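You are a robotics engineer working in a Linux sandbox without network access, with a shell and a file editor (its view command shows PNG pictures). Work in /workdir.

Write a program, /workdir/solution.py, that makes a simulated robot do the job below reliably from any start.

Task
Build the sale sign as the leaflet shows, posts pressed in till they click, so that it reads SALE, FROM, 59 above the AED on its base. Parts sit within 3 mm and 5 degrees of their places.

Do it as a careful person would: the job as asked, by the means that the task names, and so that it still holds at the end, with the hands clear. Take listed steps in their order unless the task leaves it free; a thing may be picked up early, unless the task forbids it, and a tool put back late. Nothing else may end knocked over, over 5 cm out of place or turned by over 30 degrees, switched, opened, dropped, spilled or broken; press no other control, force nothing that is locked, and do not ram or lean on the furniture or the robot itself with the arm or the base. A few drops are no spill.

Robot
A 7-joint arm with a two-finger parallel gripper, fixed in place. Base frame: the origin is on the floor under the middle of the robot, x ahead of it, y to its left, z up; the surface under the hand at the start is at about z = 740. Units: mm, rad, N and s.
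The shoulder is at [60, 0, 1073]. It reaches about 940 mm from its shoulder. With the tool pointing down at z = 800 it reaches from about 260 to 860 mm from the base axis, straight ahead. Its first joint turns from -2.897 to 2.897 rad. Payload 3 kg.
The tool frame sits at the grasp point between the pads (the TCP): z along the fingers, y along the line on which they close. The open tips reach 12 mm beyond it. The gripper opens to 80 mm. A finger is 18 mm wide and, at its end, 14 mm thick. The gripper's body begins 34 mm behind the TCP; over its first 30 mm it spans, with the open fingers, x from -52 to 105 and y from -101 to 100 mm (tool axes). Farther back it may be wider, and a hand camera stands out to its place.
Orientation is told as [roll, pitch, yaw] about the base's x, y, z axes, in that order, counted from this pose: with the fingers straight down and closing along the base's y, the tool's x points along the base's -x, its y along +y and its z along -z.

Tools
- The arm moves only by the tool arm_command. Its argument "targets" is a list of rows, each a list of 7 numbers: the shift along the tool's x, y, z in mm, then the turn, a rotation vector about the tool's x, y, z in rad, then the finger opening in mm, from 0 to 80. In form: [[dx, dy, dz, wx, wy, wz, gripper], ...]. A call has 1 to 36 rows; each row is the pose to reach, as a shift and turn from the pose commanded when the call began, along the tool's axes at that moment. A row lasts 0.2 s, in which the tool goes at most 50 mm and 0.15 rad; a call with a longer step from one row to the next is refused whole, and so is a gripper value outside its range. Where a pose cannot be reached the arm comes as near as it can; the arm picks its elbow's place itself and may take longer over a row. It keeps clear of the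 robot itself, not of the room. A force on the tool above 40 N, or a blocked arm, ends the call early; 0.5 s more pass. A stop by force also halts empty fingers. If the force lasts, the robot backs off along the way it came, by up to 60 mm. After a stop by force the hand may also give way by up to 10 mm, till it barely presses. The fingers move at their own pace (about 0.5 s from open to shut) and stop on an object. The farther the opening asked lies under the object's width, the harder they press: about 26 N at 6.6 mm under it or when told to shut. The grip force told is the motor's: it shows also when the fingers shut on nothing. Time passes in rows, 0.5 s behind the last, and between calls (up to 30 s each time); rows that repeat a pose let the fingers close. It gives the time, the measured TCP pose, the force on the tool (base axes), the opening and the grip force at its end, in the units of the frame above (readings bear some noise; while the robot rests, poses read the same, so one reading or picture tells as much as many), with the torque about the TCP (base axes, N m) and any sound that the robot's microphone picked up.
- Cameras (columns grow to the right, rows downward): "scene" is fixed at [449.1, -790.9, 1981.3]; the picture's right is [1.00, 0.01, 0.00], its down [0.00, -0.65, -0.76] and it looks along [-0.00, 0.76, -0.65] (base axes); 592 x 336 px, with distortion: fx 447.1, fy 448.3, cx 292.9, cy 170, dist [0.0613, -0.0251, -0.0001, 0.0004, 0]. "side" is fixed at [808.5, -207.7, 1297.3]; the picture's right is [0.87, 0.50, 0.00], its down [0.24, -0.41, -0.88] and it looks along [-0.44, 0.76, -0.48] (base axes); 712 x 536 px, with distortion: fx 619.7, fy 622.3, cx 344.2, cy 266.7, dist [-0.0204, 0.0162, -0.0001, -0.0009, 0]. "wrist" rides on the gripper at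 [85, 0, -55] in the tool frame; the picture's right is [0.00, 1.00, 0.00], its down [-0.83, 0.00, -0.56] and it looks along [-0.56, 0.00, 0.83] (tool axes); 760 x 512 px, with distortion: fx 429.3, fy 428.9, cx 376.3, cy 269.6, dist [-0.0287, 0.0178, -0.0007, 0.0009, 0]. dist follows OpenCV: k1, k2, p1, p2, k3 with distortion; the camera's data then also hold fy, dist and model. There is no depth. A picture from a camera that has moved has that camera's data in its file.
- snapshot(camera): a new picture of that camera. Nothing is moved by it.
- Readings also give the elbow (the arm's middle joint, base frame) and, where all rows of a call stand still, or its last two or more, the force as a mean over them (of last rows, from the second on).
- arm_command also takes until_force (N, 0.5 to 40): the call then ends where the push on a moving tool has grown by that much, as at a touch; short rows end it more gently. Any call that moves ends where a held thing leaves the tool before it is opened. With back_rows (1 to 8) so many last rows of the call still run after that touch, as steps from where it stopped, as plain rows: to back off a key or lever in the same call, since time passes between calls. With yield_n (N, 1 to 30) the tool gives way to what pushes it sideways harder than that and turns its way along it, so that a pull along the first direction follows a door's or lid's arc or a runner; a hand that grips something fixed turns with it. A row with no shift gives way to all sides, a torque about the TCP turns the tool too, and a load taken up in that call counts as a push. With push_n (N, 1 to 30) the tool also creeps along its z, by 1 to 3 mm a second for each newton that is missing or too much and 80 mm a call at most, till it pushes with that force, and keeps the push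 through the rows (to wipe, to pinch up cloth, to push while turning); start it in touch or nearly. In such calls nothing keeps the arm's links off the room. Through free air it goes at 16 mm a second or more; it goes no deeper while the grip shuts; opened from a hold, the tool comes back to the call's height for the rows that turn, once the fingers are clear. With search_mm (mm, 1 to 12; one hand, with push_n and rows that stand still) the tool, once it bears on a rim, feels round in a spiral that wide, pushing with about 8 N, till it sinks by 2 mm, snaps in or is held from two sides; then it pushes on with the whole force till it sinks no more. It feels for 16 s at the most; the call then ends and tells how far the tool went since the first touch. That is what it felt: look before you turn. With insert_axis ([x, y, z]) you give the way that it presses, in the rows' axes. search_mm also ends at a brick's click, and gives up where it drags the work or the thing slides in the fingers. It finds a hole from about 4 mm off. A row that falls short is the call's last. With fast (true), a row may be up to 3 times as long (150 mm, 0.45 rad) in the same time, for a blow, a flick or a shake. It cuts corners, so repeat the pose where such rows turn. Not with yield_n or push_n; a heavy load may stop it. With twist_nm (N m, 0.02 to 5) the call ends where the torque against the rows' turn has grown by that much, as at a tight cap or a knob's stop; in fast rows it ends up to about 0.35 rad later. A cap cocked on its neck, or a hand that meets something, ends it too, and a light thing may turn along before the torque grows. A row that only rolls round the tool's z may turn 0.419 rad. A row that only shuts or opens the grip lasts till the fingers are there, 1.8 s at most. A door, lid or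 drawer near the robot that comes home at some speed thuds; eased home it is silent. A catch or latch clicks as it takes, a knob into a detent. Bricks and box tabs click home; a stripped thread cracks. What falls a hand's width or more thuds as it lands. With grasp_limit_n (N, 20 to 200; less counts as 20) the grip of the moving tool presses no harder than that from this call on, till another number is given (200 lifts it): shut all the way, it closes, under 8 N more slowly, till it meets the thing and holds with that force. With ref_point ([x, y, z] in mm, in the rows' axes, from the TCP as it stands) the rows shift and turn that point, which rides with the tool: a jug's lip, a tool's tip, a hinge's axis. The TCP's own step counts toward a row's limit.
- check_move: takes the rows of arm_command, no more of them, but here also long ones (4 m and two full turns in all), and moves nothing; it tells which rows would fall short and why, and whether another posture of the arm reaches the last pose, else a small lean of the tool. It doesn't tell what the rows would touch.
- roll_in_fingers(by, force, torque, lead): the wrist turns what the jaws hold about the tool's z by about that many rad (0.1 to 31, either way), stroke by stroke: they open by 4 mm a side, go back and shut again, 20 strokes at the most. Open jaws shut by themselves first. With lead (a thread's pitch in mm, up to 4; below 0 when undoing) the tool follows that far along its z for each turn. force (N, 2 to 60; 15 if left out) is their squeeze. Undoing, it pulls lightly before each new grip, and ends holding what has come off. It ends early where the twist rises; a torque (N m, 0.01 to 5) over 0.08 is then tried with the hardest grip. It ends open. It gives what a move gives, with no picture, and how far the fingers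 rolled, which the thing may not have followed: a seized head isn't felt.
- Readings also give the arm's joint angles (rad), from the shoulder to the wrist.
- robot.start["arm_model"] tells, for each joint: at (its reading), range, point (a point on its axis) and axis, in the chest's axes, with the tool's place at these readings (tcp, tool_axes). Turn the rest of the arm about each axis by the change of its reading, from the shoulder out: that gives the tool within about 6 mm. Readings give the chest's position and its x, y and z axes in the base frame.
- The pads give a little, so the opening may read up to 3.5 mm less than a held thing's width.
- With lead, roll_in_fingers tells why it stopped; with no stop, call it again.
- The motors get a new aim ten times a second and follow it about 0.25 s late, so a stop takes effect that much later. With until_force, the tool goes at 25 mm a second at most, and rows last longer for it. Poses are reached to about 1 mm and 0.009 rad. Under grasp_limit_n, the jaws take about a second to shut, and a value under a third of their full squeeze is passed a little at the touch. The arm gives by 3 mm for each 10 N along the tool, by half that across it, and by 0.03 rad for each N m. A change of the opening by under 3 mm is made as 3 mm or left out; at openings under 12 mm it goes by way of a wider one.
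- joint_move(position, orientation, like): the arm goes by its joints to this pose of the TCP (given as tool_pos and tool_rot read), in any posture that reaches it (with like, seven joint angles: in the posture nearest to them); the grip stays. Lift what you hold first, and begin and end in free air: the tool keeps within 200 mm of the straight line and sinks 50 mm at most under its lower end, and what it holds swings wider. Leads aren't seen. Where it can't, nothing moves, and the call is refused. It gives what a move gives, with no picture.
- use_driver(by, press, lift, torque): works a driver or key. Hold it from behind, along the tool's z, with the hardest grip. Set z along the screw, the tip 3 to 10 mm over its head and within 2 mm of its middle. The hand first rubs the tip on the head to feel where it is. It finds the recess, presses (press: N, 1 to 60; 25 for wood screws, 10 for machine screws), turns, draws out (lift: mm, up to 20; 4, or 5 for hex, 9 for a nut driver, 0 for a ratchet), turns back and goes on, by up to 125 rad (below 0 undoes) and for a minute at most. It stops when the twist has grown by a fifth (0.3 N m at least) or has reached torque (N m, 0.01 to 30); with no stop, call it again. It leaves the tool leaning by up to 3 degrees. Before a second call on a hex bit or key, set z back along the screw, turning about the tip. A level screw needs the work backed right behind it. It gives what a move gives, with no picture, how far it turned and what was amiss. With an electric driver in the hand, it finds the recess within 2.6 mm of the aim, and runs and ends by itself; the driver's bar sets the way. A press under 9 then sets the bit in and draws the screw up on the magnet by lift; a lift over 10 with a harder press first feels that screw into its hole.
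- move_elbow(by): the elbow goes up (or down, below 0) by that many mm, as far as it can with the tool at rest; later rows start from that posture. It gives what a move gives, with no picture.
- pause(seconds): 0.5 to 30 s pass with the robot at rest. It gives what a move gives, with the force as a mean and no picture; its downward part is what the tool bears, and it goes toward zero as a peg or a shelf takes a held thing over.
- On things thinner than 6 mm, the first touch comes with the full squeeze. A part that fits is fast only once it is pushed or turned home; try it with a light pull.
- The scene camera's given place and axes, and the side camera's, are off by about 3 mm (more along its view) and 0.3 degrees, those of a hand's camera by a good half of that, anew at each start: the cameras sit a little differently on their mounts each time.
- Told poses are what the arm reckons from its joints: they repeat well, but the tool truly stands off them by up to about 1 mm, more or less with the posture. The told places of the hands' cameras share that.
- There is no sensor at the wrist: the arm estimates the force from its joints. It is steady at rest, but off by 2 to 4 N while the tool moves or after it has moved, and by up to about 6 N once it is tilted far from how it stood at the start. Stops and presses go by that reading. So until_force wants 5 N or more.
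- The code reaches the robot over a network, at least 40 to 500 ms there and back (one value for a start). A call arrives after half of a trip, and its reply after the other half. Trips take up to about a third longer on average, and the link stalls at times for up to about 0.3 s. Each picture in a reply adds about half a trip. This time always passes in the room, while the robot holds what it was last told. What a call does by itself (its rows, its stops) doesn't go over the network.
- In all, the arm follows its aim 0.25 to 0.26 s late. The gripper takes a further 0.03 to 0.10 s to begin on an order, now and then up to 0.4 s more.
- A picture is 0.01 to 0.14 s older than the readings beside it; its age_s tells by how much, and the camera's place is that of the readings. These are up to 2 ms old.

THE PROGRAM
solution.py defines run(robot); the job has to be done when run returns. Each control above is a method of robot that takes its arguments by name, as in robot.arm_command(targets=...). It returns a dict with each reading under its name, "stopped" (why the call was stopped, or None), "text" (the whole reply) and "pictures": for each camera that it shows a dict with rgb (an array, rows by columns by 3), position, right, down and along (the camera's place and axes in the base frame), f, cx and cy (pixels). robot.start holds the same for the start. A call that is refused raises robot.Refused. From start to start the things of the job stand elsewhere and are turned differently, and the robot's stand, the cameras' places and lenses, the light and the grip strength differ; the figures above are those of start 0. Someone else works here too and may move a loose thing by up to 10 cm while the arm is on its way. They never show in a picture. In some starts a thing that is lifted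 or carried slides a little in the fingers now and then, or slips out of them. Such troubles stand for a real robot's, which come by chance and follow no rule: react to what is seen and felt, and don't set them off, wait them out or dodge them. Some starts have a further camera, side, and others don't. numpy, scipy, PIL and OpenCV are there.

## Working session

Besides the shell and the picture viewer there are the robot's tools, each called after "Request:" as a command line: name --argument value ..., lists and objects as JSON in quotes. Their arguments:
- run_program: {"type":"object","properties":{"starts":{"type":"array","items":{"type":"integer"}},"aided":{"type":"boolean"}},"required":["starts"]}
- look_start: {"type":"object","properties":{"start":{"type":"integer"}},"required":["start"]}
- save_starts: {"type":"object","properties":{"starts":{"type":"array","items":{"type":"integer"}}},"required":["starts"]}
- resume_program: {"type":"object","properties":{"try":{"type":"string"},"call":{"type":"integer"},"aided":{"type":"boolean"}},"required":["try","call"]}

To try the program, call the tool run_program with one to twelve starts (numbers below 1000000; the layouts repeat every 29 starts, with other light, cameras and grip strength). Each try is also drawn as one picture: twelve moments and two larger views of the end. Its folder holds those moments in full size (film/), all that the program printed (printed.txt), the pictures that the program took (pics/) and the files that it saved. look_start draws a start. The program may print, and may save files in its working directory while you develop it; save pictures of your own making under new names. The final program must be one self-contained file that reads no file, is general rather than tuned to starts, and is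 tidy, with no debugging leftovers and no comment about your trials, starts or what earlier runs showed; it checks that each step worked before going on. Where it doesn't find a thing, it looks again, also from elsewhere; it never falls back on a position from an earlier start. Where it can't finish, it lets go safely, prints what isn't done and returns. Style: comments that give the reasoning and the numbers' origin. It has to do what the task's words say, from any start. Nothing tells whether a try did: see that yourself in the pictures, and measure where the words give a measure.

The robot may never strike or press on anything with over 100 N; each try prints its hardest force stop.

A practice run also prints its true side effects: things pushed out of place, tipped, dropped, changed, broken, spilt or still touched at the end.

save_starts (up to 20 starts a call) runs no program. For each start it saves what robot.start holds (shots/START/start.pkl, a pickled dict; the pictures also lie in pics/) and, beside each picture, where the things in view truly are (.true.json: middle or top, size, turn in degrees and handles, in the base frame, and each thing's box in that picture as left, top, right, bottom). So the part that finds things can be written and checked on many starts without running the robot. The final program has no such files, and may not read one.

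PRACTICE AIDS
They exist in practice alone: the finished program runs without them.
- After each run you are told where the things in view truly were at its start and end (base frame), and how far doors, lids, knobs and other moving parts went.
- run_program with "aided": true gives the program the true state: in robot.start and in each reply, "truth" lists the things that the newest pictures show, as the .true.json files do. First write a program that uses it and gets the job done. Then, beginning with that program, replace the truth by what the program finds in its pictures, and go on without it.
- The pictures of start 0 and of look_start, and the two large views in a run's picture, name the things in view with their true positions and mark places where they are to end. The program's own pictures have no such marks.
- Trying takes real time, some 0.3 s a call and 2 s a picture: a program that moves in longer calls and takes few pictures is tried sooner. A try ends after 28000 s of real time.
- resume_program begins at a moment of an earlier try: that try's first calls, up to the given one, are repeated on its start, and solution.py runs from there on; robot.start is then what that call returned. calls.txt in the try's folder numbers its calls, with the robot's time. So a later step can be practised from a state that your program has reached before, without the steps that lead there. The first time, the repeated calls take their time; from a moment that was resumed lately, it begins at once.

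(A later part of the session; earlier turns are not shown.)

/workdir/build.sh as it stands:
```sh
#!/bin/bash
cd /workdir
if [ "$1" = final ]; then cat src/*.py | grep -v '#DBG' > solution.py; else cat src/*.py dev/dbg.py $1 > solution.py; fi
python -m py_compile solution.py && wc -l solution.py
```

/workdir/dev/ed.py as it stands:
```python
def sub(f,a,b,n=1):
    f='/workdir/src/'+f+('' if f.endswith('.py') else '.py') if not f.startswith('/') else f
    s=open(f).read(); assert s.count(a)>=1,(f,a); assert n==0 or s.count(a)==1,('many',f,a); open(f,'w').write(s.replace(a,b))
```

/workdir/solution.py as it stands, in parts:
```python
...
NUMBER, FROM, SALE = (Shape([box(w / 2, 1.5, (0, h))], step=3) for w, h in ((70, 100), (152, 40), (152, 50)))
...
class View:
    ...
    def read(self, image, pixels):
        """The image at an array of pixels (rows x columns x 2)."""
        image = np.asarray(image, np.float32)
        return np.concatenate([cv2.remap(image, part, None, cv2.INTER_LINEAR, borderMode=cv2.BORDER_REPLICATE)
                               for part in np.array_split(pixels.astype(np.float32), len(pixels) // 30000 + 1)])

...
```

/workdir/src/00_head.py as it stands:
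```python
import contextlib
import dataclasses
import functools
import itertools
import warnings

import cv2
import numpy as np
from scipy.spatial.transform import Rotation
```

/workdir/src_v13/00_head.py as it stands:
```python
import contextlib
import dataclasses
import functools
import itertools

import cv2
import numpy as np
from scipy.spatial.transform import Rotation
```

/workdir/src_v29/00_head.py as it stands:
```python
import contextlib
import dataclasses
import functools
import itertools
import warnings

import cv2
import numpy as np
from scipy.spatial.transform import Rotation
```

```bash
cd /workdir; sed -n 1,330p src/80_job.py
```

```text
# ----------------------------------------------------------------------------
# The job
# ----------------------------------------------------------------------------

def nudges(reach, across_only):
    """Offsets at which to feel for an opening, the nearest first. It takes a part from 1 mm off, so 1.5 mm apart do."""
    steps = np.arange(-4, 5)
    points = grid([0] if across_only else steps, steps) @ ([[1.5, 0], [0, 1.5]] if across_only else [[1.5, 0], [0.75, 1.3]])
    points = points[norm(points, axis=1) < reach]
    return points[np.lexsort((np.arctan2(*points.T), norm(points, axis=1).round(1)))]


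class Job:
    def __init__(self, robot):
        self.arm, self.scene = Arm(robot), Scene()
        self.kinematics = Kinematics(robot.start)
        self.planner = Planner(self.kinematics, self.scene)
        self.mount = np.eye(4)
        self.load = None        # the part in the hand
        self.taken = None       # its pose there as it was taken,
        self.gripped = None     # and after the slips that were seen since
        self.sides = []         # where the camera saw the middle between the pads, along the tool's y
        self.targets = []       # (step, place): where it is to go, and failing that, where else
        self.homes = {}         # where things stood before they were slid
        self.bumps = 0
        self.steps, self.done = [], []

    # ---- getting about

    def look(self):
        view = View(self.arm.picture(), self.arm.opening, self.mount)
        keep(self, view)  #DBG
        return view

    def unload(self, on, local):
        """The load is out of the hand: in a known place, or else lost."""
        part, self.load = self.load, None
        for thing in self.scene.things():
            thing.vouched = False
        part.held, part.lost = False, on is None
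        part.on, part.local = on, local

    def went(self, arrived):
        """Checks a move, and that the load is still there."""
        arm, part, why = self.arm, self.load, self.arm.stopped
        if part and "left the tool" in (why or ""):
            arm.rest(1.5)       # till the fingers have shut
        if part and arm.opening < 1.2:
            fallen = arm.T @ part.T         # till it is found, it is taken to have come straight down
            self.unload(None, raised(fallen, TABLE - carry(fallen, part.shape.skin)[:, 2].min()))
            raise Trouble(f"the {part.name} slipped out of the fingers")
        if not arrived:
            # Something is not as it was thought to be: all that is near the hand is looked at anew.
            self.bumps += 1
            if self.bumps > 5:
                raise GiveUp("the arm keeps meeting something")
            for thing in self.scene.fixtures():
                thing.lost |= thing is not part and not thing.on and norm(thing.T[:2, 3] - arm.T[:2, 3]) < 250
            raise Trouble(f"a move ended early ({why})")

    def travel(self, goal, posture):
        arm, forward = self.arm, self.kinematics.forward
        load = carry(self.load.T, self.load.shape.skin) if self.load else None
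        way = self.kinematics.route(arm.q, posture, max(arm.grip, arm.opening), self.scene.things(but=[self.load]), load)
        if way is None:
            self.planner.spurned.append(goal)
            raise Trouble("there is no free way")
        log("way", len(way), [round(forward(q)[0][2, 3]) for q in way], posture)  #DBG
        rise, sink = (forward(way[i])[0][:3, 3] - forward(q)[0][:3, 3] for i, q in ((0, arm.q), (-1, posture)))
        if norm(rise) > 10:
            self.went(arm.move(at(*rise) @ arm.aim))
        mishap(self, "carry", way)  #DBG
        for start, end in zip(way, way[1:]):
            # In short pieces a joint move keeps to the way that was checked. An upright hand may spin freely.
            lean = norm(forward(np.array([start, end]))[:, :2, 2], axis=1).max()
            pieces = int((abs(end - start) * np.r_[np.ones(6), 1.5 * lean]).max() / 0.9) + 1
            for q in np.linspace(start, end, pieces + 1)[1:]:
                _STATE["leg"] = (arm.q, q)  #DBG
                try:
                    self.went(arm.jump(at(*sink) @ goal if np.allclose(q, way[-1]) else forward(q)[0], q))
                except arm.robot.Refused as refusal:
                    self.kinematics.refused.append(posture)
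                    raise Trouble(f"a move was refused ({refusal})") from refusal
        if norm(sink) > 10:
            self.went(arm.move(goal, 15, until_force=15))
        else:
            arm.rest()
            self.went(True)

    def view_of(self, point, bearings, slants, distances):
        """A picture of a point from the first of these bearings that can be had, or None."""
        spot = self.planner.viewpoint(np.array(point), bearings, slants, distances, max(self.arm.grip, self.arm.opening), self.load)
        if spot is None:
            return None
        self.travel(*spot)
        return self.look()

    def bearing(self, point):
        return np.arctan2(*(point[:2] - self.kinematics.shoulder[:2])[::-1])

    def views_round(self, point, distances, turns=(0, 1.3, -1.3)):
        """Pictures of a point from several sides."""
        views = [self.view_of(point, self.bearing(point) + turn + np.array([0, -0.3, 0.3, -0.6]) * (np.sign(turn) or 1),
                              (0.45, 0.3, 0.6), distances) for turn in turns]
        return [view for view in views if view]

    def sweeps(self):
        """Overviews of all that is in reach; if asked for more, from farther out and round.

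        They are taken from high above, which is clear of all things on the table, found or not.
        """
        for bearings, radius, height in (((1.35, 0.95, 0.55, 0.15, -0.25), 440, 550), ((-0.7, -0.1, 0.35, 0.75, 1.15, 1.6), 560, 480)):
            views, things = [], self.scene.things(but=[self.load])
            for bearing in bearings:
                T = at(*self.kinematics.shoulder[:2], yaw=bearing) @ hand_pose(radius, 0, TABLE + height, pitch=-0.05)
                found = hand_room([T], 80, things)[0] > 20 and self.kinematics.follow([T], things)
                if found:
                    self.travel(T, found[1][0])
                    views.append(self.look())
            yield views

    # ---- finding things

    def survey(self):
        scene, views = self.scene, [self.look()]
        if self.arm.T[2, 3] < TABLE + 450:
            self.went(self.arm.move(raised(self.arm.aim, 100)))
        for more in self.sweeps():
            views += more
            scene.leaflet = find_leaflet(views)
            missing = [t for t in (scene.base, scene.rack, scene.holder, scene.bar) if t.local is None and not scene.locate(views, t)]
            scene.room.local = find_table(views, self.kinematics.shoulder, scene.fixtures())
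            if scene.leaflet and not missing:
                break
        if missing:
            raise Trouble("cannot find the " + ", ".join(thing.name for thing in missing))
        views += self.calibrate()
        for view in views:
            view.mount = self.mount
        for thing in (scene.rack, scene.holder, scene.bar):
            scene.refine(views, thing, 8, 1.5)
        compare(self)  #DBG
        return True

    def calibrate(self):
        """Views of the base from all round show how the camera truly sits on the hand, and which side is the front."""
        scene, base = self.scene, self.scene.base
        middle, views = carry(base.T, [0, 0, 20]), []
        sides = yaw_of(base.T) + np.pi / 2 * np.arange(4)
        for side in sorted(sides, key=lambda b: wrap(b - self.bearing(middle) - 0.785)):
            views.append(self.view_of(middle, side + np.array([0, 0.3, -0.3, 0.6, -0.6]), (0.5, 0.35, 0.2), (290, 330, 250, 380)))
        views = [view for view in views if view]
        if len(views) < 2:
            raise Trouble("cannot get views of the base")
        scene.refine(views, base, 8, 2)
        share, _ = fit_edges(views, [base], ON_TABLE, scene.things(), (8, 6, 4, 3, 2, 2), (2, 2, 2, 0.004, 0.004, 0.004))
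        log("mount", len(views), share, untwist(views[0].mount) * (1, 1, 1, 1e3, 1e3, 1e3))  #DBG
        if share < 0.45 or not scene.face_base(views):
            base.lost = True
            raise Trouble("cannot make out the base")
        self.mount = views[0].mount
        return views

    def read_cards(self):
        rack = self.scene.rack
        for turn in (0, 0.4, -0.4):
            bearings = yaw_of(rack.T) + np.pi / 2 + turn + np.array([0, 0.25, -0.25, 0.5, -0.5])
            view = self.view_of(carry(rack.T, [0, 40, 50]), bearings, (0.85, 0.7), (330, 400, 470))
            if view:
                self.check(view, rack)
                if self.scene.read_numbers([view]):
                    return True
        raise Trouble("cannot read the cards")

    def check(self, view, thing):
        """Measures a thing anew. If it is not about where it was, it will have to be looked for."""
        before, scene = thing.T, self.scene
        share = scene.refine([view], thing, 4, 1) if thing in (scene.base, scene.holder, scene.rack) else scene.refine_part([view], thing)
        log("check", thing.name, share, untwist(inv(before) @ thing.T) * (1, 1, 1, 1e3, 1e3, 1e3))  #DBG
        if share < (0.5 if thing.on or thing in (scene.holder, scene.rack) else 0.38):       # black or bare metal shows fewer edges
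            thing.T, thing.lost = before, not thing.vouched
            if thing.lost:
                raise Trouble(f"the {thing.name} is not where it was")

    def find_again(self, thing):
        """Looks for a thing that stands on the table near where it was, from one side after the other."""
        last, middle, views = thing.T, thing.T[:3, 3], []
        for turn in (0, 0.7, -0.7):
            views += self.views_round(middle, (480, 420, 540), [turn])
            if views and self.scene.locate(views, thing, lambda x, y: np.hypot(x - middle[0], y - middle[1]) < 160):
                log("found again", thing.name, thing.T[:3, 3] - middle)  #DBG
                break
        else:
            if not any(self.scene.locate(views, thing) for views in self.sweeps()):
                raise Trouble(f"cannot find the {thing.name}")
        thing.lost, thing.vouched = False, thing.off(last) < 3

    def search(self, step):
        """Looks for a part that has fallen or moved: round where it was, else all over the table; then from close by."""
        scene, part, arm = self.scene, step.part, self.arm
        last, spot = part.T, carry(part.T, part.shape.middle)
        log("search", part.name, spot)  #DBG
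        if not arm.grip:
            arm.jaws(30)
        for place in step.places if part.shape not in POSTS else ():      # over its place, it may have fallen right in
            if norm(carry(scene.base.T @ place, part.shape.middle)[:2] - spot[:2]) < 10 and self.verify(step, place):
                return
        guesses = [last] + [other.carrier.T @ place for other, place in self.targets[:3] if other.part is part and other.carrier is not TABLE_TOP]

        def found(views):
            if len(views) < 2:
                return False
            scene.review(views, but=part)
            part.on, part.local = None, None
            share = find_fallen(views, part, scene.things(), guesses)
            log("found", len(views), share, part.local is not None and carry(part.T, (part.shape.low + part.shape.high) / 2), true_of(part))  #DBG
            if share < 0.4:
                part.local = last
            return share >= 0.4

        wide = [self.views_round(np.r_[spot[:2], TABLE + 20], (430, 380, 480))]
        for views in itertools.chain(wide, self.sweeps()):
            if found(views):
                guesses = [part.T]
                close = self.views_round(carry(part.T, part.shape.middle), (270, 310, 360, 420))
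                if found(close if len(close) > 1 else close + views):
                    break
        else:
            raise GiveUp(f"cannot find the {part.name}")
        part.lost, self.planner.spurned = False, []
        if part is scene.bar:       # its holes go right through, so either side may be up
            part.T = max(part.T @ half_turns(BAR), key=lambda T: T[2, 2])
        scene.lay_flat(close, part)
        if part.shape in CARDS:
            scene.orient(close + views, part)
            facing = np.arctan2(*part.T[1::-1, 1]) + np.array([0, 0.4, -0.4, 0.8, -0.8])
            for bearings in (facing, facing + np.pi):
                if not part.read and abs(part.T[2, 1]) < 0.5:       # it stands, so either face can be looked at
                    view = self.view_of(carry(part.T, part.shape.middle), bearings, (0.7, 0.55), (300, 380))
                    close += [view] * bool(view)
                    scene.orient(close, part)
        part.vouched = any(part.off(last @ turn) < 4 for turn in half_turns(part.shape))
        if part.read:
            scene.seat(part)
        for place in step.places if part.read and part.shape not in POSTS else ():
            if part.off(scene.base.T @ place) < 3:
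                self.accept(part, place)
        log("lies", part.on and part.on.name, part.read, part.T[2, :3], carry(part.T, part.shape.middle))  #DBG

    # ---- sliding things within reach

    def slide(self, thing, plan):
        descent, opening, goal = plan
        arm, handle = self.arm, inv(thing.T) @ descent.end
        self.homes.setdefault(thing, thing.T)
        log("slide", thing.name, carry(goal, thing.shape.middle) - carry(thing.T, thing.shape.middle), opening, descent.end[:3, 2])  #DBG
        arm.jaws(opening)
        self.travel(descent.top, descent.posture)
        if opening:
            self.check(self.look(), thing)
        self.went(arm.move(thing.T @ handle, 8, until_force=10))
        if opening:
            arm.shut(gently=False)
            arm.move(goal @ inv(thing.T) @ arm.aim, 6)
        else:
            arm.lower(12, 6)
            arm.wipe(goal @ inv(thing.T) @ arm.aim, 8)
        log("slid", arm.T[:3, 3], arm.force, arm.opening)  #DBG
        thing.T, thing.lost = goal, True
        arm.jaws(opening)
        self.went(arm.move(raised(arm.aim, 30)))

    def make_room(self, thing, good, neighbours=()):
        """Slides a thing till good() holds; if it is hemmed in, one of the neighbours gives way first."""
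        planner = self.planner
        plan = planner.shift(thing, good)
        if plan:
            return self.slide(thing, plan)
        for other in neighbours:
            with self.scene.supposing():
                other.local = None
                ideal = planner.shift(thing, good)
            aside = ideal and planner.shift(other, lambda: planner.shift(thing, good, [ideal[-1]]))
            if aside:
                return self.slide(other, aside)
        if thing in self.scene.parts:       # a fallen part may have to be worked out of its corner bit by bit
            before = planner.openness(carry(thing.T, thing.shape.middle), thing)
            plan = planner.shift(thing, lambda: planner.openness(carry(thing.T, thing.shape.middle), thing) > before + 20)
            if plan:
                return self.slide(thing, plan)
        raise GiveUp(f"the {thing.name} cannot be brought within reach")

    def arrange(self):
        """The base and the bar are brought within reach first, while nothing stands in the way."""
        scene, planner, steps = self.scene, self.planner, self.steps
        if not planner.placeable(steps):
            return self.make_room(scene.base, lambda: planner.placeable(steps, 8), [scene.bar])
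        good = functools.partial(planner.all_roomy, steps[-1:], steps[:-1])
        plan = not good() and planner.shift(scene.bar, good)
        return self.slide(scene.bar, plan) if plan else True

    def tidy(self):
        """The rack and the holder go back if they had to be slid far."""
        for thing in (self.scene.rack, self.scene.holder):
            home = self.homes.get(thing)
            if home is not None and thing.off(home) > 42:
                goals = [between(home, thing.T, share) for share in np.arange(0, 35, 5) / thing.off(home)]
                plan = self.planner.shift(thing, lambda: True, goals[::-1][2:] + goals[::-1][:2])
                if plan is None:
                    raise GiveUp(f"the {thing.name} cannot be slid back")
                return self.slide(thing, plan)
        return True

    # ---- taking and placing

    def plan(self, step, later):
        """The next transfer for the step's part. If it is out of reach, it is slid nearer instead."""
        scene, planner, part = self.scene, self.planner, step.part
        step = planner.vacant(step)

        def leaves_room(place):
            with scene.supposing():
                part.on, part.local = scene.base, place
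                return planner.possible(later[:2])

        if part is scene.posts[0]:      # the other posts must still be able to go in beside it
            step.places = list(filter(leaves_room, step.places)) or step.places
        as_it_came = part.on or (part is scene.bar and part.T[2, 2] > 0.999)
        transfer = planner.transfer(step) if as_it_came else planner.detour(step)
        if transfer and transfer.dead_end and part is not scene.bar:
```

```bash
cd /workdir; sed -n 331,640p src/80_job.py; cat dev/dbg.py
```

```text
            # If the part would only stand there as it stands here, its store is fetched nearer instead.
            alike = (abs((transfer.step.carrier.T @ transfer.place - part.T)[2]) < (0.15, 0.15, 0.15, 4)).all()
            fetch = alike and planner.fetch_store(step, transfer)
            if fetch:
                part.lost = transfer.step.carrier is not TABLE_TOP
                return self.slide(*fetch)
        if transfer:
            return transfer
        carrier = part.on or part
        neighbours = [t for t in scene.fixtures() if t not in (carrier, scene.base)]
        if as_it_came:
            steps = [step] + [s for s in later if s.part.on is carrier]
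            return self.make_room(carrier, lambda: planner.all_roomy(steps), neighbours)
        return self.make_room(part, lambda: planner.graspable(part), neighbours)

    def take(self, transfer):
        arm, scene, step, grip = self.arm, self.scene, transfer.step, transfer.grip
        part, span, opening = step.part, step.span(grip), step.opening(grip)
        edgewise = part.shape in CARDS and span > 10        # the cards are stiff plates, 3 mm thick
        log("plan", step.carrier.name, transfer.cost, grip[:3, 3], grip[:3, 2], transfer.place[:3, 3], (step.carrier.T @ transfer.place @ grip)[:3, 2])  #DBG
        arm.jaws(opening)
        if step.carrier is not scene.base or not part.on and part is not scene.bar:
            if step.carrier is not TABLE_TOP:       # a leaning hand will not see where the part goes in
                for view in self.views_round(carry(step.carrier.T @ transfer.place, [0, 0, 0]), (300, 360, 420), [0]):
                    self.check(view, step.carrier)
        try:
            self.travel(transfer.descent.top, transfer.descent.posture)
            view = self.look()
            for thing in filter(None, (part.on, part)):
                self.check(view, thing)
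            goal = raised(part.T @ grip, 3 * edgewise)
            above = raised(goal, arm.aim[2, 3] - goal[2, 3])
            if norm(untwist(inv(arm.aim) @ above) * (1, 1, 1, 50, 50, 50)) > 2.5:
                self.went(arm.move(above, 8, until_force=10))
            if not arm.move(goal, 8, until_force=10):
                part.lost = True
                arm.move(above, 8)
                raise Trouble(f"the hand met something at the {part.name}")
        except Trouble:
            self.planner.spurned += [transfer.descent.end] * (not part.on and part is not scene.bar)
            raise
        if edgewise and arm.lower(6, 5, 1):        # the tips feel for the table, and stay just off it
            arm.move(raised(arm.aim, 0.8))
        view = self.look()
        if part.on:
            scene.refine_part([view], part)
        arm.shut(gently=edgewise)
        if arm.stopped:     # the tips have scraped on something
            arm.move(raised(arm.aim, 0.7))
            arm.shut(gently=edgewise)
        width = arm.opening
        if not 0.85 * span - 1 < width < span + 1.5:
            log("opening", arm.opening)  #DBG
            arm.jaws(opening)
            part.lost = True
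            raise Trouble(f"the fingers missed the {part.name}")

        aside = table_step(part, [])
        home = Step(part, part.on, [], [], TENON if part.on is scene.holder else RAIL_TOP - RACK_FLOOR) if part.on else aside
        origin = inv(home.carrier.T) @ part.T
        self.targets = [(step, transfer.place)] * 2 + [(home, origin)] + [(aside, place) for place in self.planner.table_places(part)]
        # Shutting sets the part square between the pads.
        seen = untwist(inv(view.hand) @ part.T @ grip)
        log("grasp off", seen * (1, 1, 1, 1e3, 1e3, 1e3), arm.opening)  #DBG
        self.gripped = self.taken = twist(seen * (1, 0, 1, 0, 1, 0)) @ inv(grip)
        self.load, part.on, part.held, part.local = part, None, True, self.gripped
        mishap(self, "lift")  #DBG
        free = not arm.lower(-35, 15, 5)
        self.went(True)
        if not free or (step.carrier is not TABLE_TOP and (abs(arm.opening - width) > 2 or self.slipped(self.look()))):
            print(f"The {part.name} has shifted in the fingers, so it is set down and taken anew.")
            log("SLIPPED")  #DBG
            del self.targets[:2]
            if self.enter(home, origin, 0):
                self.went(arm.move(raised(arm.aim, 30)))

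    def slipped(self, view, probed=False):
        """Measures the load in the hand, and tells whether it has moved there."""
        part = self.load
        part.T = at(y=np.median(self.sides or [0])) @ self.gripped
        share = self.scene.refine_held(view, part, self.taken @ inv(self.gripped), probed)
        if part.shape in POSTS and share > 0.6:
            self.sides.append(carry(part.T @ inv(self.gripped), [0, 0, 30])[1])
        log("load", share, untwist(part.T @ inv(self.gripped)) * (1, 1, 1, 1e3, 1e3, 1e3), part.off(self.gripped))  #DBG
        moved = norm((part.corners() - part.corners(self.gripped))[:, ::2], axis=1).max() > 5
        if moved:
            self.gripped = twist(untwist(part.T @ inv(self.gripped)) * (1, 0, 1, 0, 1, 0)) @ self.gripped
        return moved

    def put(self, step, place):
        """Takes the load to a place and puts it in. Tells whether that could be done."""
        arm, part, carrier = self.arm, step.part, step.carrier
        for _ in range(3):
            insertion = self.planner.insertion(step, place, inv(self.gripped), lenient=True)
            if insertion is None:
                return False
            self.travel(insertion.top, insertion.posture)
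            view = self.look()
            if not self.slipped(view):
                break
        # If the camera looks down, it sees the part and its place together, and their errors cancel.
        sighted = carrier is not TABLE_TOP and min(arm.T[2, 2], view.told[2, 2]) < -0.85
        if not sighted:
            part.T = self.gripped
        for height in (7, 4, 2, 2) if sighted else (4,):
            if sighted:
                self.check(view, carrier)
            goal = raised(carrier.T @ place, step.entry + height)
            off = untwist(inv(goal) @ view.hand @ part.T)
            log("off", off * (1, 1, 1, 1e3, 1e3, 1e3))  #DBG
            if sighted and height < 7 and norm(off[:2]) < 0.7:
                break
            touched = not arm.move(arm.aim @ inv(view.hand) @ goal @ inv(part.T), 3, until_force=8)
            self.went(True)
            if touched:
                break
            view = self.look()
        entered = self.enter(step, place, insertion.end[2, 3] - (insertion.top[2, 3] - step.entry - 15))
        self.went(arm.move(raised(arm.aim, max(insertion.top[2, 3] - arm.aim[2, 3], 10))))
        return entered

    def enter(self, step, place, slide):
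        """Lowers the load from above its entry till `slide` short of its place, feeling about
        where it does not go in at once, and lets go. Tells whether it went in."""
        arm, part, scene = self.arm, step.part, self.scene
        home, post = step.carrier.T @ place, part.shape in POSTS

        def height():
            return part.corners(arm.T @ part.T)[:, 2].min() - part.corners(home)[:, 2].min()

        hover, arm.clicks = arm.aim, 0
        for number, nudge in enumerate(nudges(5 if post or step.carrier is scene.rack else 3.1, step.carrier is scene.rack)):
            if number:
                arm.move(at(*step.carrier.T[:2, :2] @ nudge) @ hover, 3, until_force=12)
            touched = False
            if step.carrier is scene.base and not post:
                # Where a card or the bar catches on a post, it swings in the fingers with hardly any force.
                touched = arm.lower(height() - step.entry + PROBE, 8, 3)
                self.went(True)
                if self.slipped(self.look(), probed=True):
                    return False
            touched = touched or arm.lower(height() - slide + (4 if slide < 1 else 0), 8, 3)
            self.went(True)
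            log("down", nudge, touched, height(), slide)  #DBG
            if step.carrier is TABLE_TOP:
                break
            if post and 3 < height() < step.entry - 3.5:      # it has found the mouth, but rubs
                arm.lower(height(), 14, 1.5)
                self.went(True)
            if height() < slide + (4 if step.carrier is scene.base else 0.6 * step.entry):
                break
            hover = raised(hover, max(arm.T[2, 3] + 3 - hover[2, 3], 0))
            self.went(not arm.lower(arm.aim[2, 3] - hover[2, 3], 30, 5))
        else:
            return False
        if post and step.carrier is scene.base:
            if not self.press():
                return False
            self.done.append(part)
        arm.jaws(step.opening(inv(self.gripped)))
        # In the sign, or back where it came from, it is as expected; elsewhere it has to be looked at.
        if step.carrier is scene.base or (step.carrier is not TABLE_TOP and not step.grips):
            self.unload(step.carrier, place)
        else:
            self.unload(None, home)
        return True

    def press(self):
        """Presses a post till it clicks; that takes 12 to 18 N. If no click is heard, a light pull tells."""
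        arm = self.arm
        for force in (20, 28, 35):
            arm.lower(16, force, 1.5)
            self.went(True)
            log("press", force, arm.clicks)  #DBG
            if arm.clicks:
                return True
        arm.move(raised(arm.aim, 2))
        fast = arm.lower(-8, 8, 1)
        if not fast:
            arm.lower(-TENON, 15)
        return fast

    def sign_view(self):
        """A picture of the sign's front."""
        base = self.scene.base
        front = yaw_of(base.T) + np.pi / 2 + np.array([0, 0.35, -0.35, 0.7, -0.7])
        view = self.view_of(carry(base.T, [0, 0, 120]), front, (0.9, 0.75, 0.6, 0.45), (370, 430, 320))
        view = view or self.view_of(carry(base.T, [0, 0, 120]), front + np.pi, (0.9, 0.75, 0.6, 0.45), (370, 430, 320))
        if view is None:
            raise Trouble("cannot get a view of the sign")
        self.check(view, base)
        return view

    def verify(self, step, place):
        """Looks whether a card or the bar sits in its place."""
        part, view = step.part, self.sign_view()
        with self.scene.supposing():
            part.on, part.local = self.scene.base, place
            seated = self.scene.seated(view, part)
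        if seated:
            self.accept(part, place)
        return seated

    def accept(self, part, place):
        part.on, part.local, part.lost = self.scene.base, place, False
        self.done.append(part)

    def advance(self, step, later):
        """Does the next thing that the step's part needs. Tells whether it is in its place."""
        part = step.part
        if part.held:
            if not self.targets:
                raise GiveUp(f"the {part.name} cannot be put down")
            if not self.put(*self.targets[0]):
                del self.targets[0]
        elif part.lost:
            self.search(step)
        elif part.on is self.scene.base:
            part.lost = not self.verify(step, part.local)
        else:
            transfer = self.plan(step, later)
            if transfer:
                self.take(transfer)
        return part in self.done

    def persist(self, action, tries, part=None):
        """Repeats an action till it tells that it is done. Things that have moved are found again first."""
        reason = "it took too many tries"
        for _ in range(tries):
            try:
                for thing in self.scene.fixtures():
                    if thing.lost and thing is not part:
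                        self.find_again(thing)
                if action():
                    return
            except Trouble as trouble:
                if reason != str(trouble):
                    print(f"Trying again: {trouble}.")
                reason = str(trouble)
                log("TROUBLE", trouble)  #DBG
        raise GiveUp(reason)

    def inspect(self):
        """A last look at the whole sign, which also leaves the hand clear of it."""
        view = self.sign_view()
        self.done = [part for part in self.done if self.scene.seated(view, part)]
        return True

    def build(self):
        scene, base = self.scene, self.scene.base
        self.persist(self.survey, 3)
        self.persist(self.read_cards, 3)
        five, nine = (next(card for card in scene.numbers if card.name == name) for name in "59")
        outer = (-POST_X, POST_X)
        # In the leaflet's order. Each card comes to stand on the one below it.
        self.steps = [post_step(scene.posts[0], base, outer), post_step(scene.posts[1], base, [0]), post_step(scene.posts[2], base, outer),
                      card_step(five, base, -POST_X / 2, 0), card_step(nine, base, POST_X / 2, 0),
                      card_step(scene.strips[0], base, 0, 100), card_step(scene.strips[1], base, 0, 140), bar_step(scene.bar, base)]
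        self.persist(self.arrange, 8)
        for i, step in enumerate(self.steps):
            log("==", step.part.name)  #DBG
            if step.part.name == _PLAN.get("until"): return  #DBG
            self.persist(functools.partial(self.advance, step, self.steps[i + 1:]), 40, step.part)
        self.persist(self.tidy, 6)
        self.persist(self.inspect, 3)

    def withdraw(self):
        """Ends safely: what is still held is set down, and the hand goes up."""
        for target in [target for target in self.targets if target[0].carrier is not self.scene.base][:5]:
            with contextlib.suppress(Trouble, GiveUp):
                if self.load:
                    self.put(*target)
        if self.load:
            self.arm.lower(300, 8, 5)
        self.arm.jaws(40)
        self.arm.lower(-120, 15, 5)


def run(robot):
    job = Job(robot)
    try:
        job.build()
    except (GiveUp, robot.Refused) as reason:
        print(f"Cannot go on: {reason}.")
        log("GIVEUP", reason)  #DBG
        job.look()  #DBG
        job.withdraw()
    finally:  #DBG
        finish()  #DBG
    missing = [step.part.name for step in job.steps if step.part not in job.done] if job.steps else ["all parts"]
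    print("Not in place: " + ", ".join(missing) + "." if missing else "The sign is built.")
import pickle as _pk, time as _time
np.set_printoptions(precision=2, suppress=True, linewidth=200)
_LOG=[]; _KEPT=[]; _STATE={'t':0,'truth':None}
def _fmt(a):
    if isinstance(a,(float,np.floating)): return '%.2f'%a
    if isinstance(a,np.ndarray): return '['+' '.join('%.1f'%x if abs(x)>=10 else '%.2f'%x for x in a.ravel())+']'
    if isinstance(a,(list,tuple)): return '('+' '.join(_fmt(x) for x in a)+')'
    return str(a)
def log(*a): _LOG.append('%5.0f #%d '%(_STATE['t'],len(_KEPT)-1)+' '.join(_fmt(x) for x in a))
def odd(r):
    _STATE['t']=r['time_s']
    extra=[l for l in r['text'].split('\n') if l.split(':')[0] not in ('time_s','tool_pos','tool_rot','contact_force','torque','opening','finger_force','joint angles','elbow','chest position','chest axes','mean force','stops so far') and not l.startswith('joints allow') and 'changed by as much' not in l and l.strip()]
    if extra: log('  !!',extra)
    leg=_STATE.pop('leg',None)
    if leg and r['stopped']: log('  LEG',leg[0],leg[1],np.array(r['joint angles']))
def _picture(self):
    r=self.robot.snapshot(camera='wrist'); _STATE['truth']=r.get('truth'); return r['pictures']['wrist']
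Arm.picture=_picture
def keep(job,view):
    p=dict(view.lens); p['rgb']=cv2.imencode('.png',p['rgb'])[1]
    S=job.scene; every=[S.base,S.holder,S.rack,S.bar]+S.parts
    _KEPT.append(dict(pic=p,opening=view.opening,mount=view.mount,q=job.arm.q,T=job.arm.T,truth=_STATE['truth'],t=_STATE['t'],prints=[t.print for t in every] if any(t.lost for t in every) else None,room=S.room.local,flags=[(t.lost,t.read) for t in every],leaflet=S.leaflet and (S.leaflet.shape.boxes,S.leaflet.T),
        state=[(t.name,None if t.on is None else every.index(t.on),t.local,t.held) for t in every]))
def compare(job):
    T=_STATE['truth']
    if not T: return
    for t in (T if isinstance(T,list) else T['things']):
        for n,th in (('sign base',job.scene.base),('post holder',job.scene.holder),('card rack',job.scene.rack),('black top bar',job.scene.bar)):
            if t['name']==n and not th.held and th.local is not None: log('truth',n,th.T[:2,3]-t['centre'][:2],np.degrees(wrap(yaw_of(th.T)-np.radians(t['yaw']))))
def finish():
    import resource; log('rss',resource.getrusage(resource.RUSAGE_SELF).ru_maxrss//1000)
    open('log.txt','w').write('\n'.join(_LOG)+'\n'); _pk.dump(_KEPT,open('kept.pkl','wb'))
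_NAMES={'first long post':'long post','second long post':'long post','short post':'short post','5':'five','9':'nine','FROM':'red word','SALE':'white word','top bar':'top bar'}
def true_of(part):
    T=[t for t in (_STATE['truth'] or []) if _NAMES.get(part.name,'?') in t['name']]
    if part.local is not None: T=sorted(T,key=lambda t:norm(t['centre']-carry(part.T,part.shape.middle)))[:1]
    return [(np.array(t['centre']),t['tilt']) for t in T]
_PLAN={'drop':0.0,'slide':0.0,'only':None}; _HAD=set()
def mishap(job,when,way=None):
    part,arm=job.load,job.arm
    if part is None or (part.name,when) in _HAD: return
    _HAD.add((part.name,when))
    if _PLAN['only'] and part.name not in _PLAN['only']: return
    rng=np.random.default_rng(int(abs(job.scene.base.T[0,3])*1000)+len(_HAD))
    if when=='lift' and rng.random()<_PLAN['slide']:
        s=rng.uniform(5,14 if part.shape in CARDS else 11 if part.shape is BAR else 23); th=rng.normal()*0.02
        arm.jaws(arm.opening+5); arm.move(raised(arm.aim,s)@twist([0,0,0,0,th,0])); arm.jaws(0); log('FORCED SLIDE',s,th*1e3)
    if when=='carry' and rng.random()<_PLAN.get(part.name,_PLAN['drop']):
        f=rng.uniform(0.15,0.9); K=job.kinematics; q=way[0]+f*(way[1]-way[0]); T=K.forward(q)[0]; arm.jump(T,q)
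        d=unit(K.forward(q+0.05*(way[1]-way[0]))[0][:3,3]-T[:3,3])*rng.uniform(3,12); d=inv(T)[:3,:3]@d
        rows=[[*(d*(i+1)).tolist(),0,0,0,0 if i<1 else arm.opening+8] for i in range(4)]
        arm.aim=arm.aim@twist(rows[-1][:6]); arm.note(arm.robot.arm_command(targets=rows)); arm.grip=1.; arm.jaws(0); log('FORCED DROP',f,arm.T[:3,3]); job.went(True)
```

```bash
cd /workdir; mkdir -p src_wip; cp src/* src_wip/; cp src_v29/* src/
python - <<'EOF'
doc='''"""Builds the sale sign: three posts, the cards 5 and 9, FROM, SALE and the top bar, in the leaflet's order.

All is found with the wrist camera, by laying box models of the things over the edges in its
pictures. Each part is measured again before it is taken, in the hand, and over its place; it is
then lowered by feel. A post counts as in once it clicks, a card or the bar once it is seen in
the sign. What is out of reach is slid nearer; what has moved, slipped or fallen is looked for
and taken anew. Lengths are in mm, angles in rad, forces in N.
"""

'''
p='src/00_head.py'; s=open(p).read(); open(p,'w').write(doc+s)
EOF
./build.sh final; grep -n "log(\|DBG\|_PLAN\|_STATE\|keep(\|odd(\|open(" solution.py
cat > dev/lint.py <<'EOF'
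import ast,sys,builtins,collections
src=open('/workdir/solution.py').read(); tree=ast.parse(src)
loads=collections.Counter(); 
for n in ast.walk(tree):
    if isinstance(n,ast.Name) and isinstance(n.ctx,ast.Load): loads[n.id]+=1
    if isinstance(n,ast.Attribute) and isinstance(n.ctx,ast.Load): loads[n.attr]+=1
for n in ast.walk(tree):
    if isinstance(n,(ast.FunctionDef,ast.ClassDef)) and not loads[n.name] and not n.name.startswith('__'): print('unused def',n.name,n.lineno)
    if isinstance(n,ast.Attribute) and isinstance(n.ctx,ast.Store) and not loads[n.attr]: print('unused attr',n.attr,n.lineno)
    if isinstance(n,ast.FunctionDef):
        st={m.id:m.lineno for m in ast.walk(n) if isinstance(m,ast.Name) and isinstance(m.ctx,ast.Store)}
        st.update({a.arg:n.lineno for a in n.args.args if a.arg!='self'})
        ld={m.id for m in ast.walk(n) if isinstance(m,ast.Name) and isinstance(m.ctx,ast.Load)}
        for k,l in st.items():
            if k not in ld and k!='_': print('unused local',n.name,k,l)
for n in tree.body:
    if isinstance(n,ast.Assign):
        for m in ast.walk(n):
            if isinstance(m,ast.Name) and isinstance(m.ctx,ast.Store) and not loads[m.id]: print('unused global',m.id,m.lineno)
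    if isinstance(n,(ast.Import,ast.ImportFrom)):
        for a in n.names:
            if not loads[a.asname or a.name]: print('unused import',a.name)
defined={m.id for m in ast.walk(tree) if isinstance(m,ast.Name) and isinstance(m.ctx,ast.Store)}|{m.name for m in ast.walk(tree) if isinstance(m,(ast.FunctionDef,ast.ClassDef,ast.ExceptHandler))}|{m.arg for m in ast.walk(tree) if isinstance(m,ast.arg)}|{a.asname or a.name for m in ast.walk(tree) if isinstance(m,(ast.Import,ast.ImportFrom)) for a in m.names}|set(dir(builtins))
for m in ast.walk(tree):
    if isinstance(m,ast.Name) and m.id not in defined: print('undefined',m.id,m.lineno)
print('longest',sorted(map(len,src.split('\n')))[-8:])
EOF
python dev/lint.py
```

```text
2226 solution.py
328:        logs = np.log(cv2.GaussianBlur(self.image, (0, 0), 0.8) + 4)
614:def in_the_open(points, things):
631:            fits = (length < LONG + 15) & in_the_open(ends.mean(1), things)
unused def run 2218
unused local viewpoint i 1547
unused local viewpoint j 1547
unused local viewpoint k 1547
longest [138, 138, 138, 138, 139, 139, 144, 146]
```

```bash
cd /workdir/dev; cat > e.py <<'EOF'
from ed import sub
sub('60_steps','for (i, bearing), (j, slant), (k, far) in sorted(','for (_, bearing), (_, slant), (_, far) in sorted(')
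EOF
python e.py; cd ..; ./build.sh final; python dev/lint.py; rm -rf src_v30; cp -r src src_v30; cp solution.py /workdir/src_v30/final_solution.txt
```

```text
2226 solution.py
unused def run 2218
longest [138, 138, 138, 138, 139, 139, 144, 146]
```

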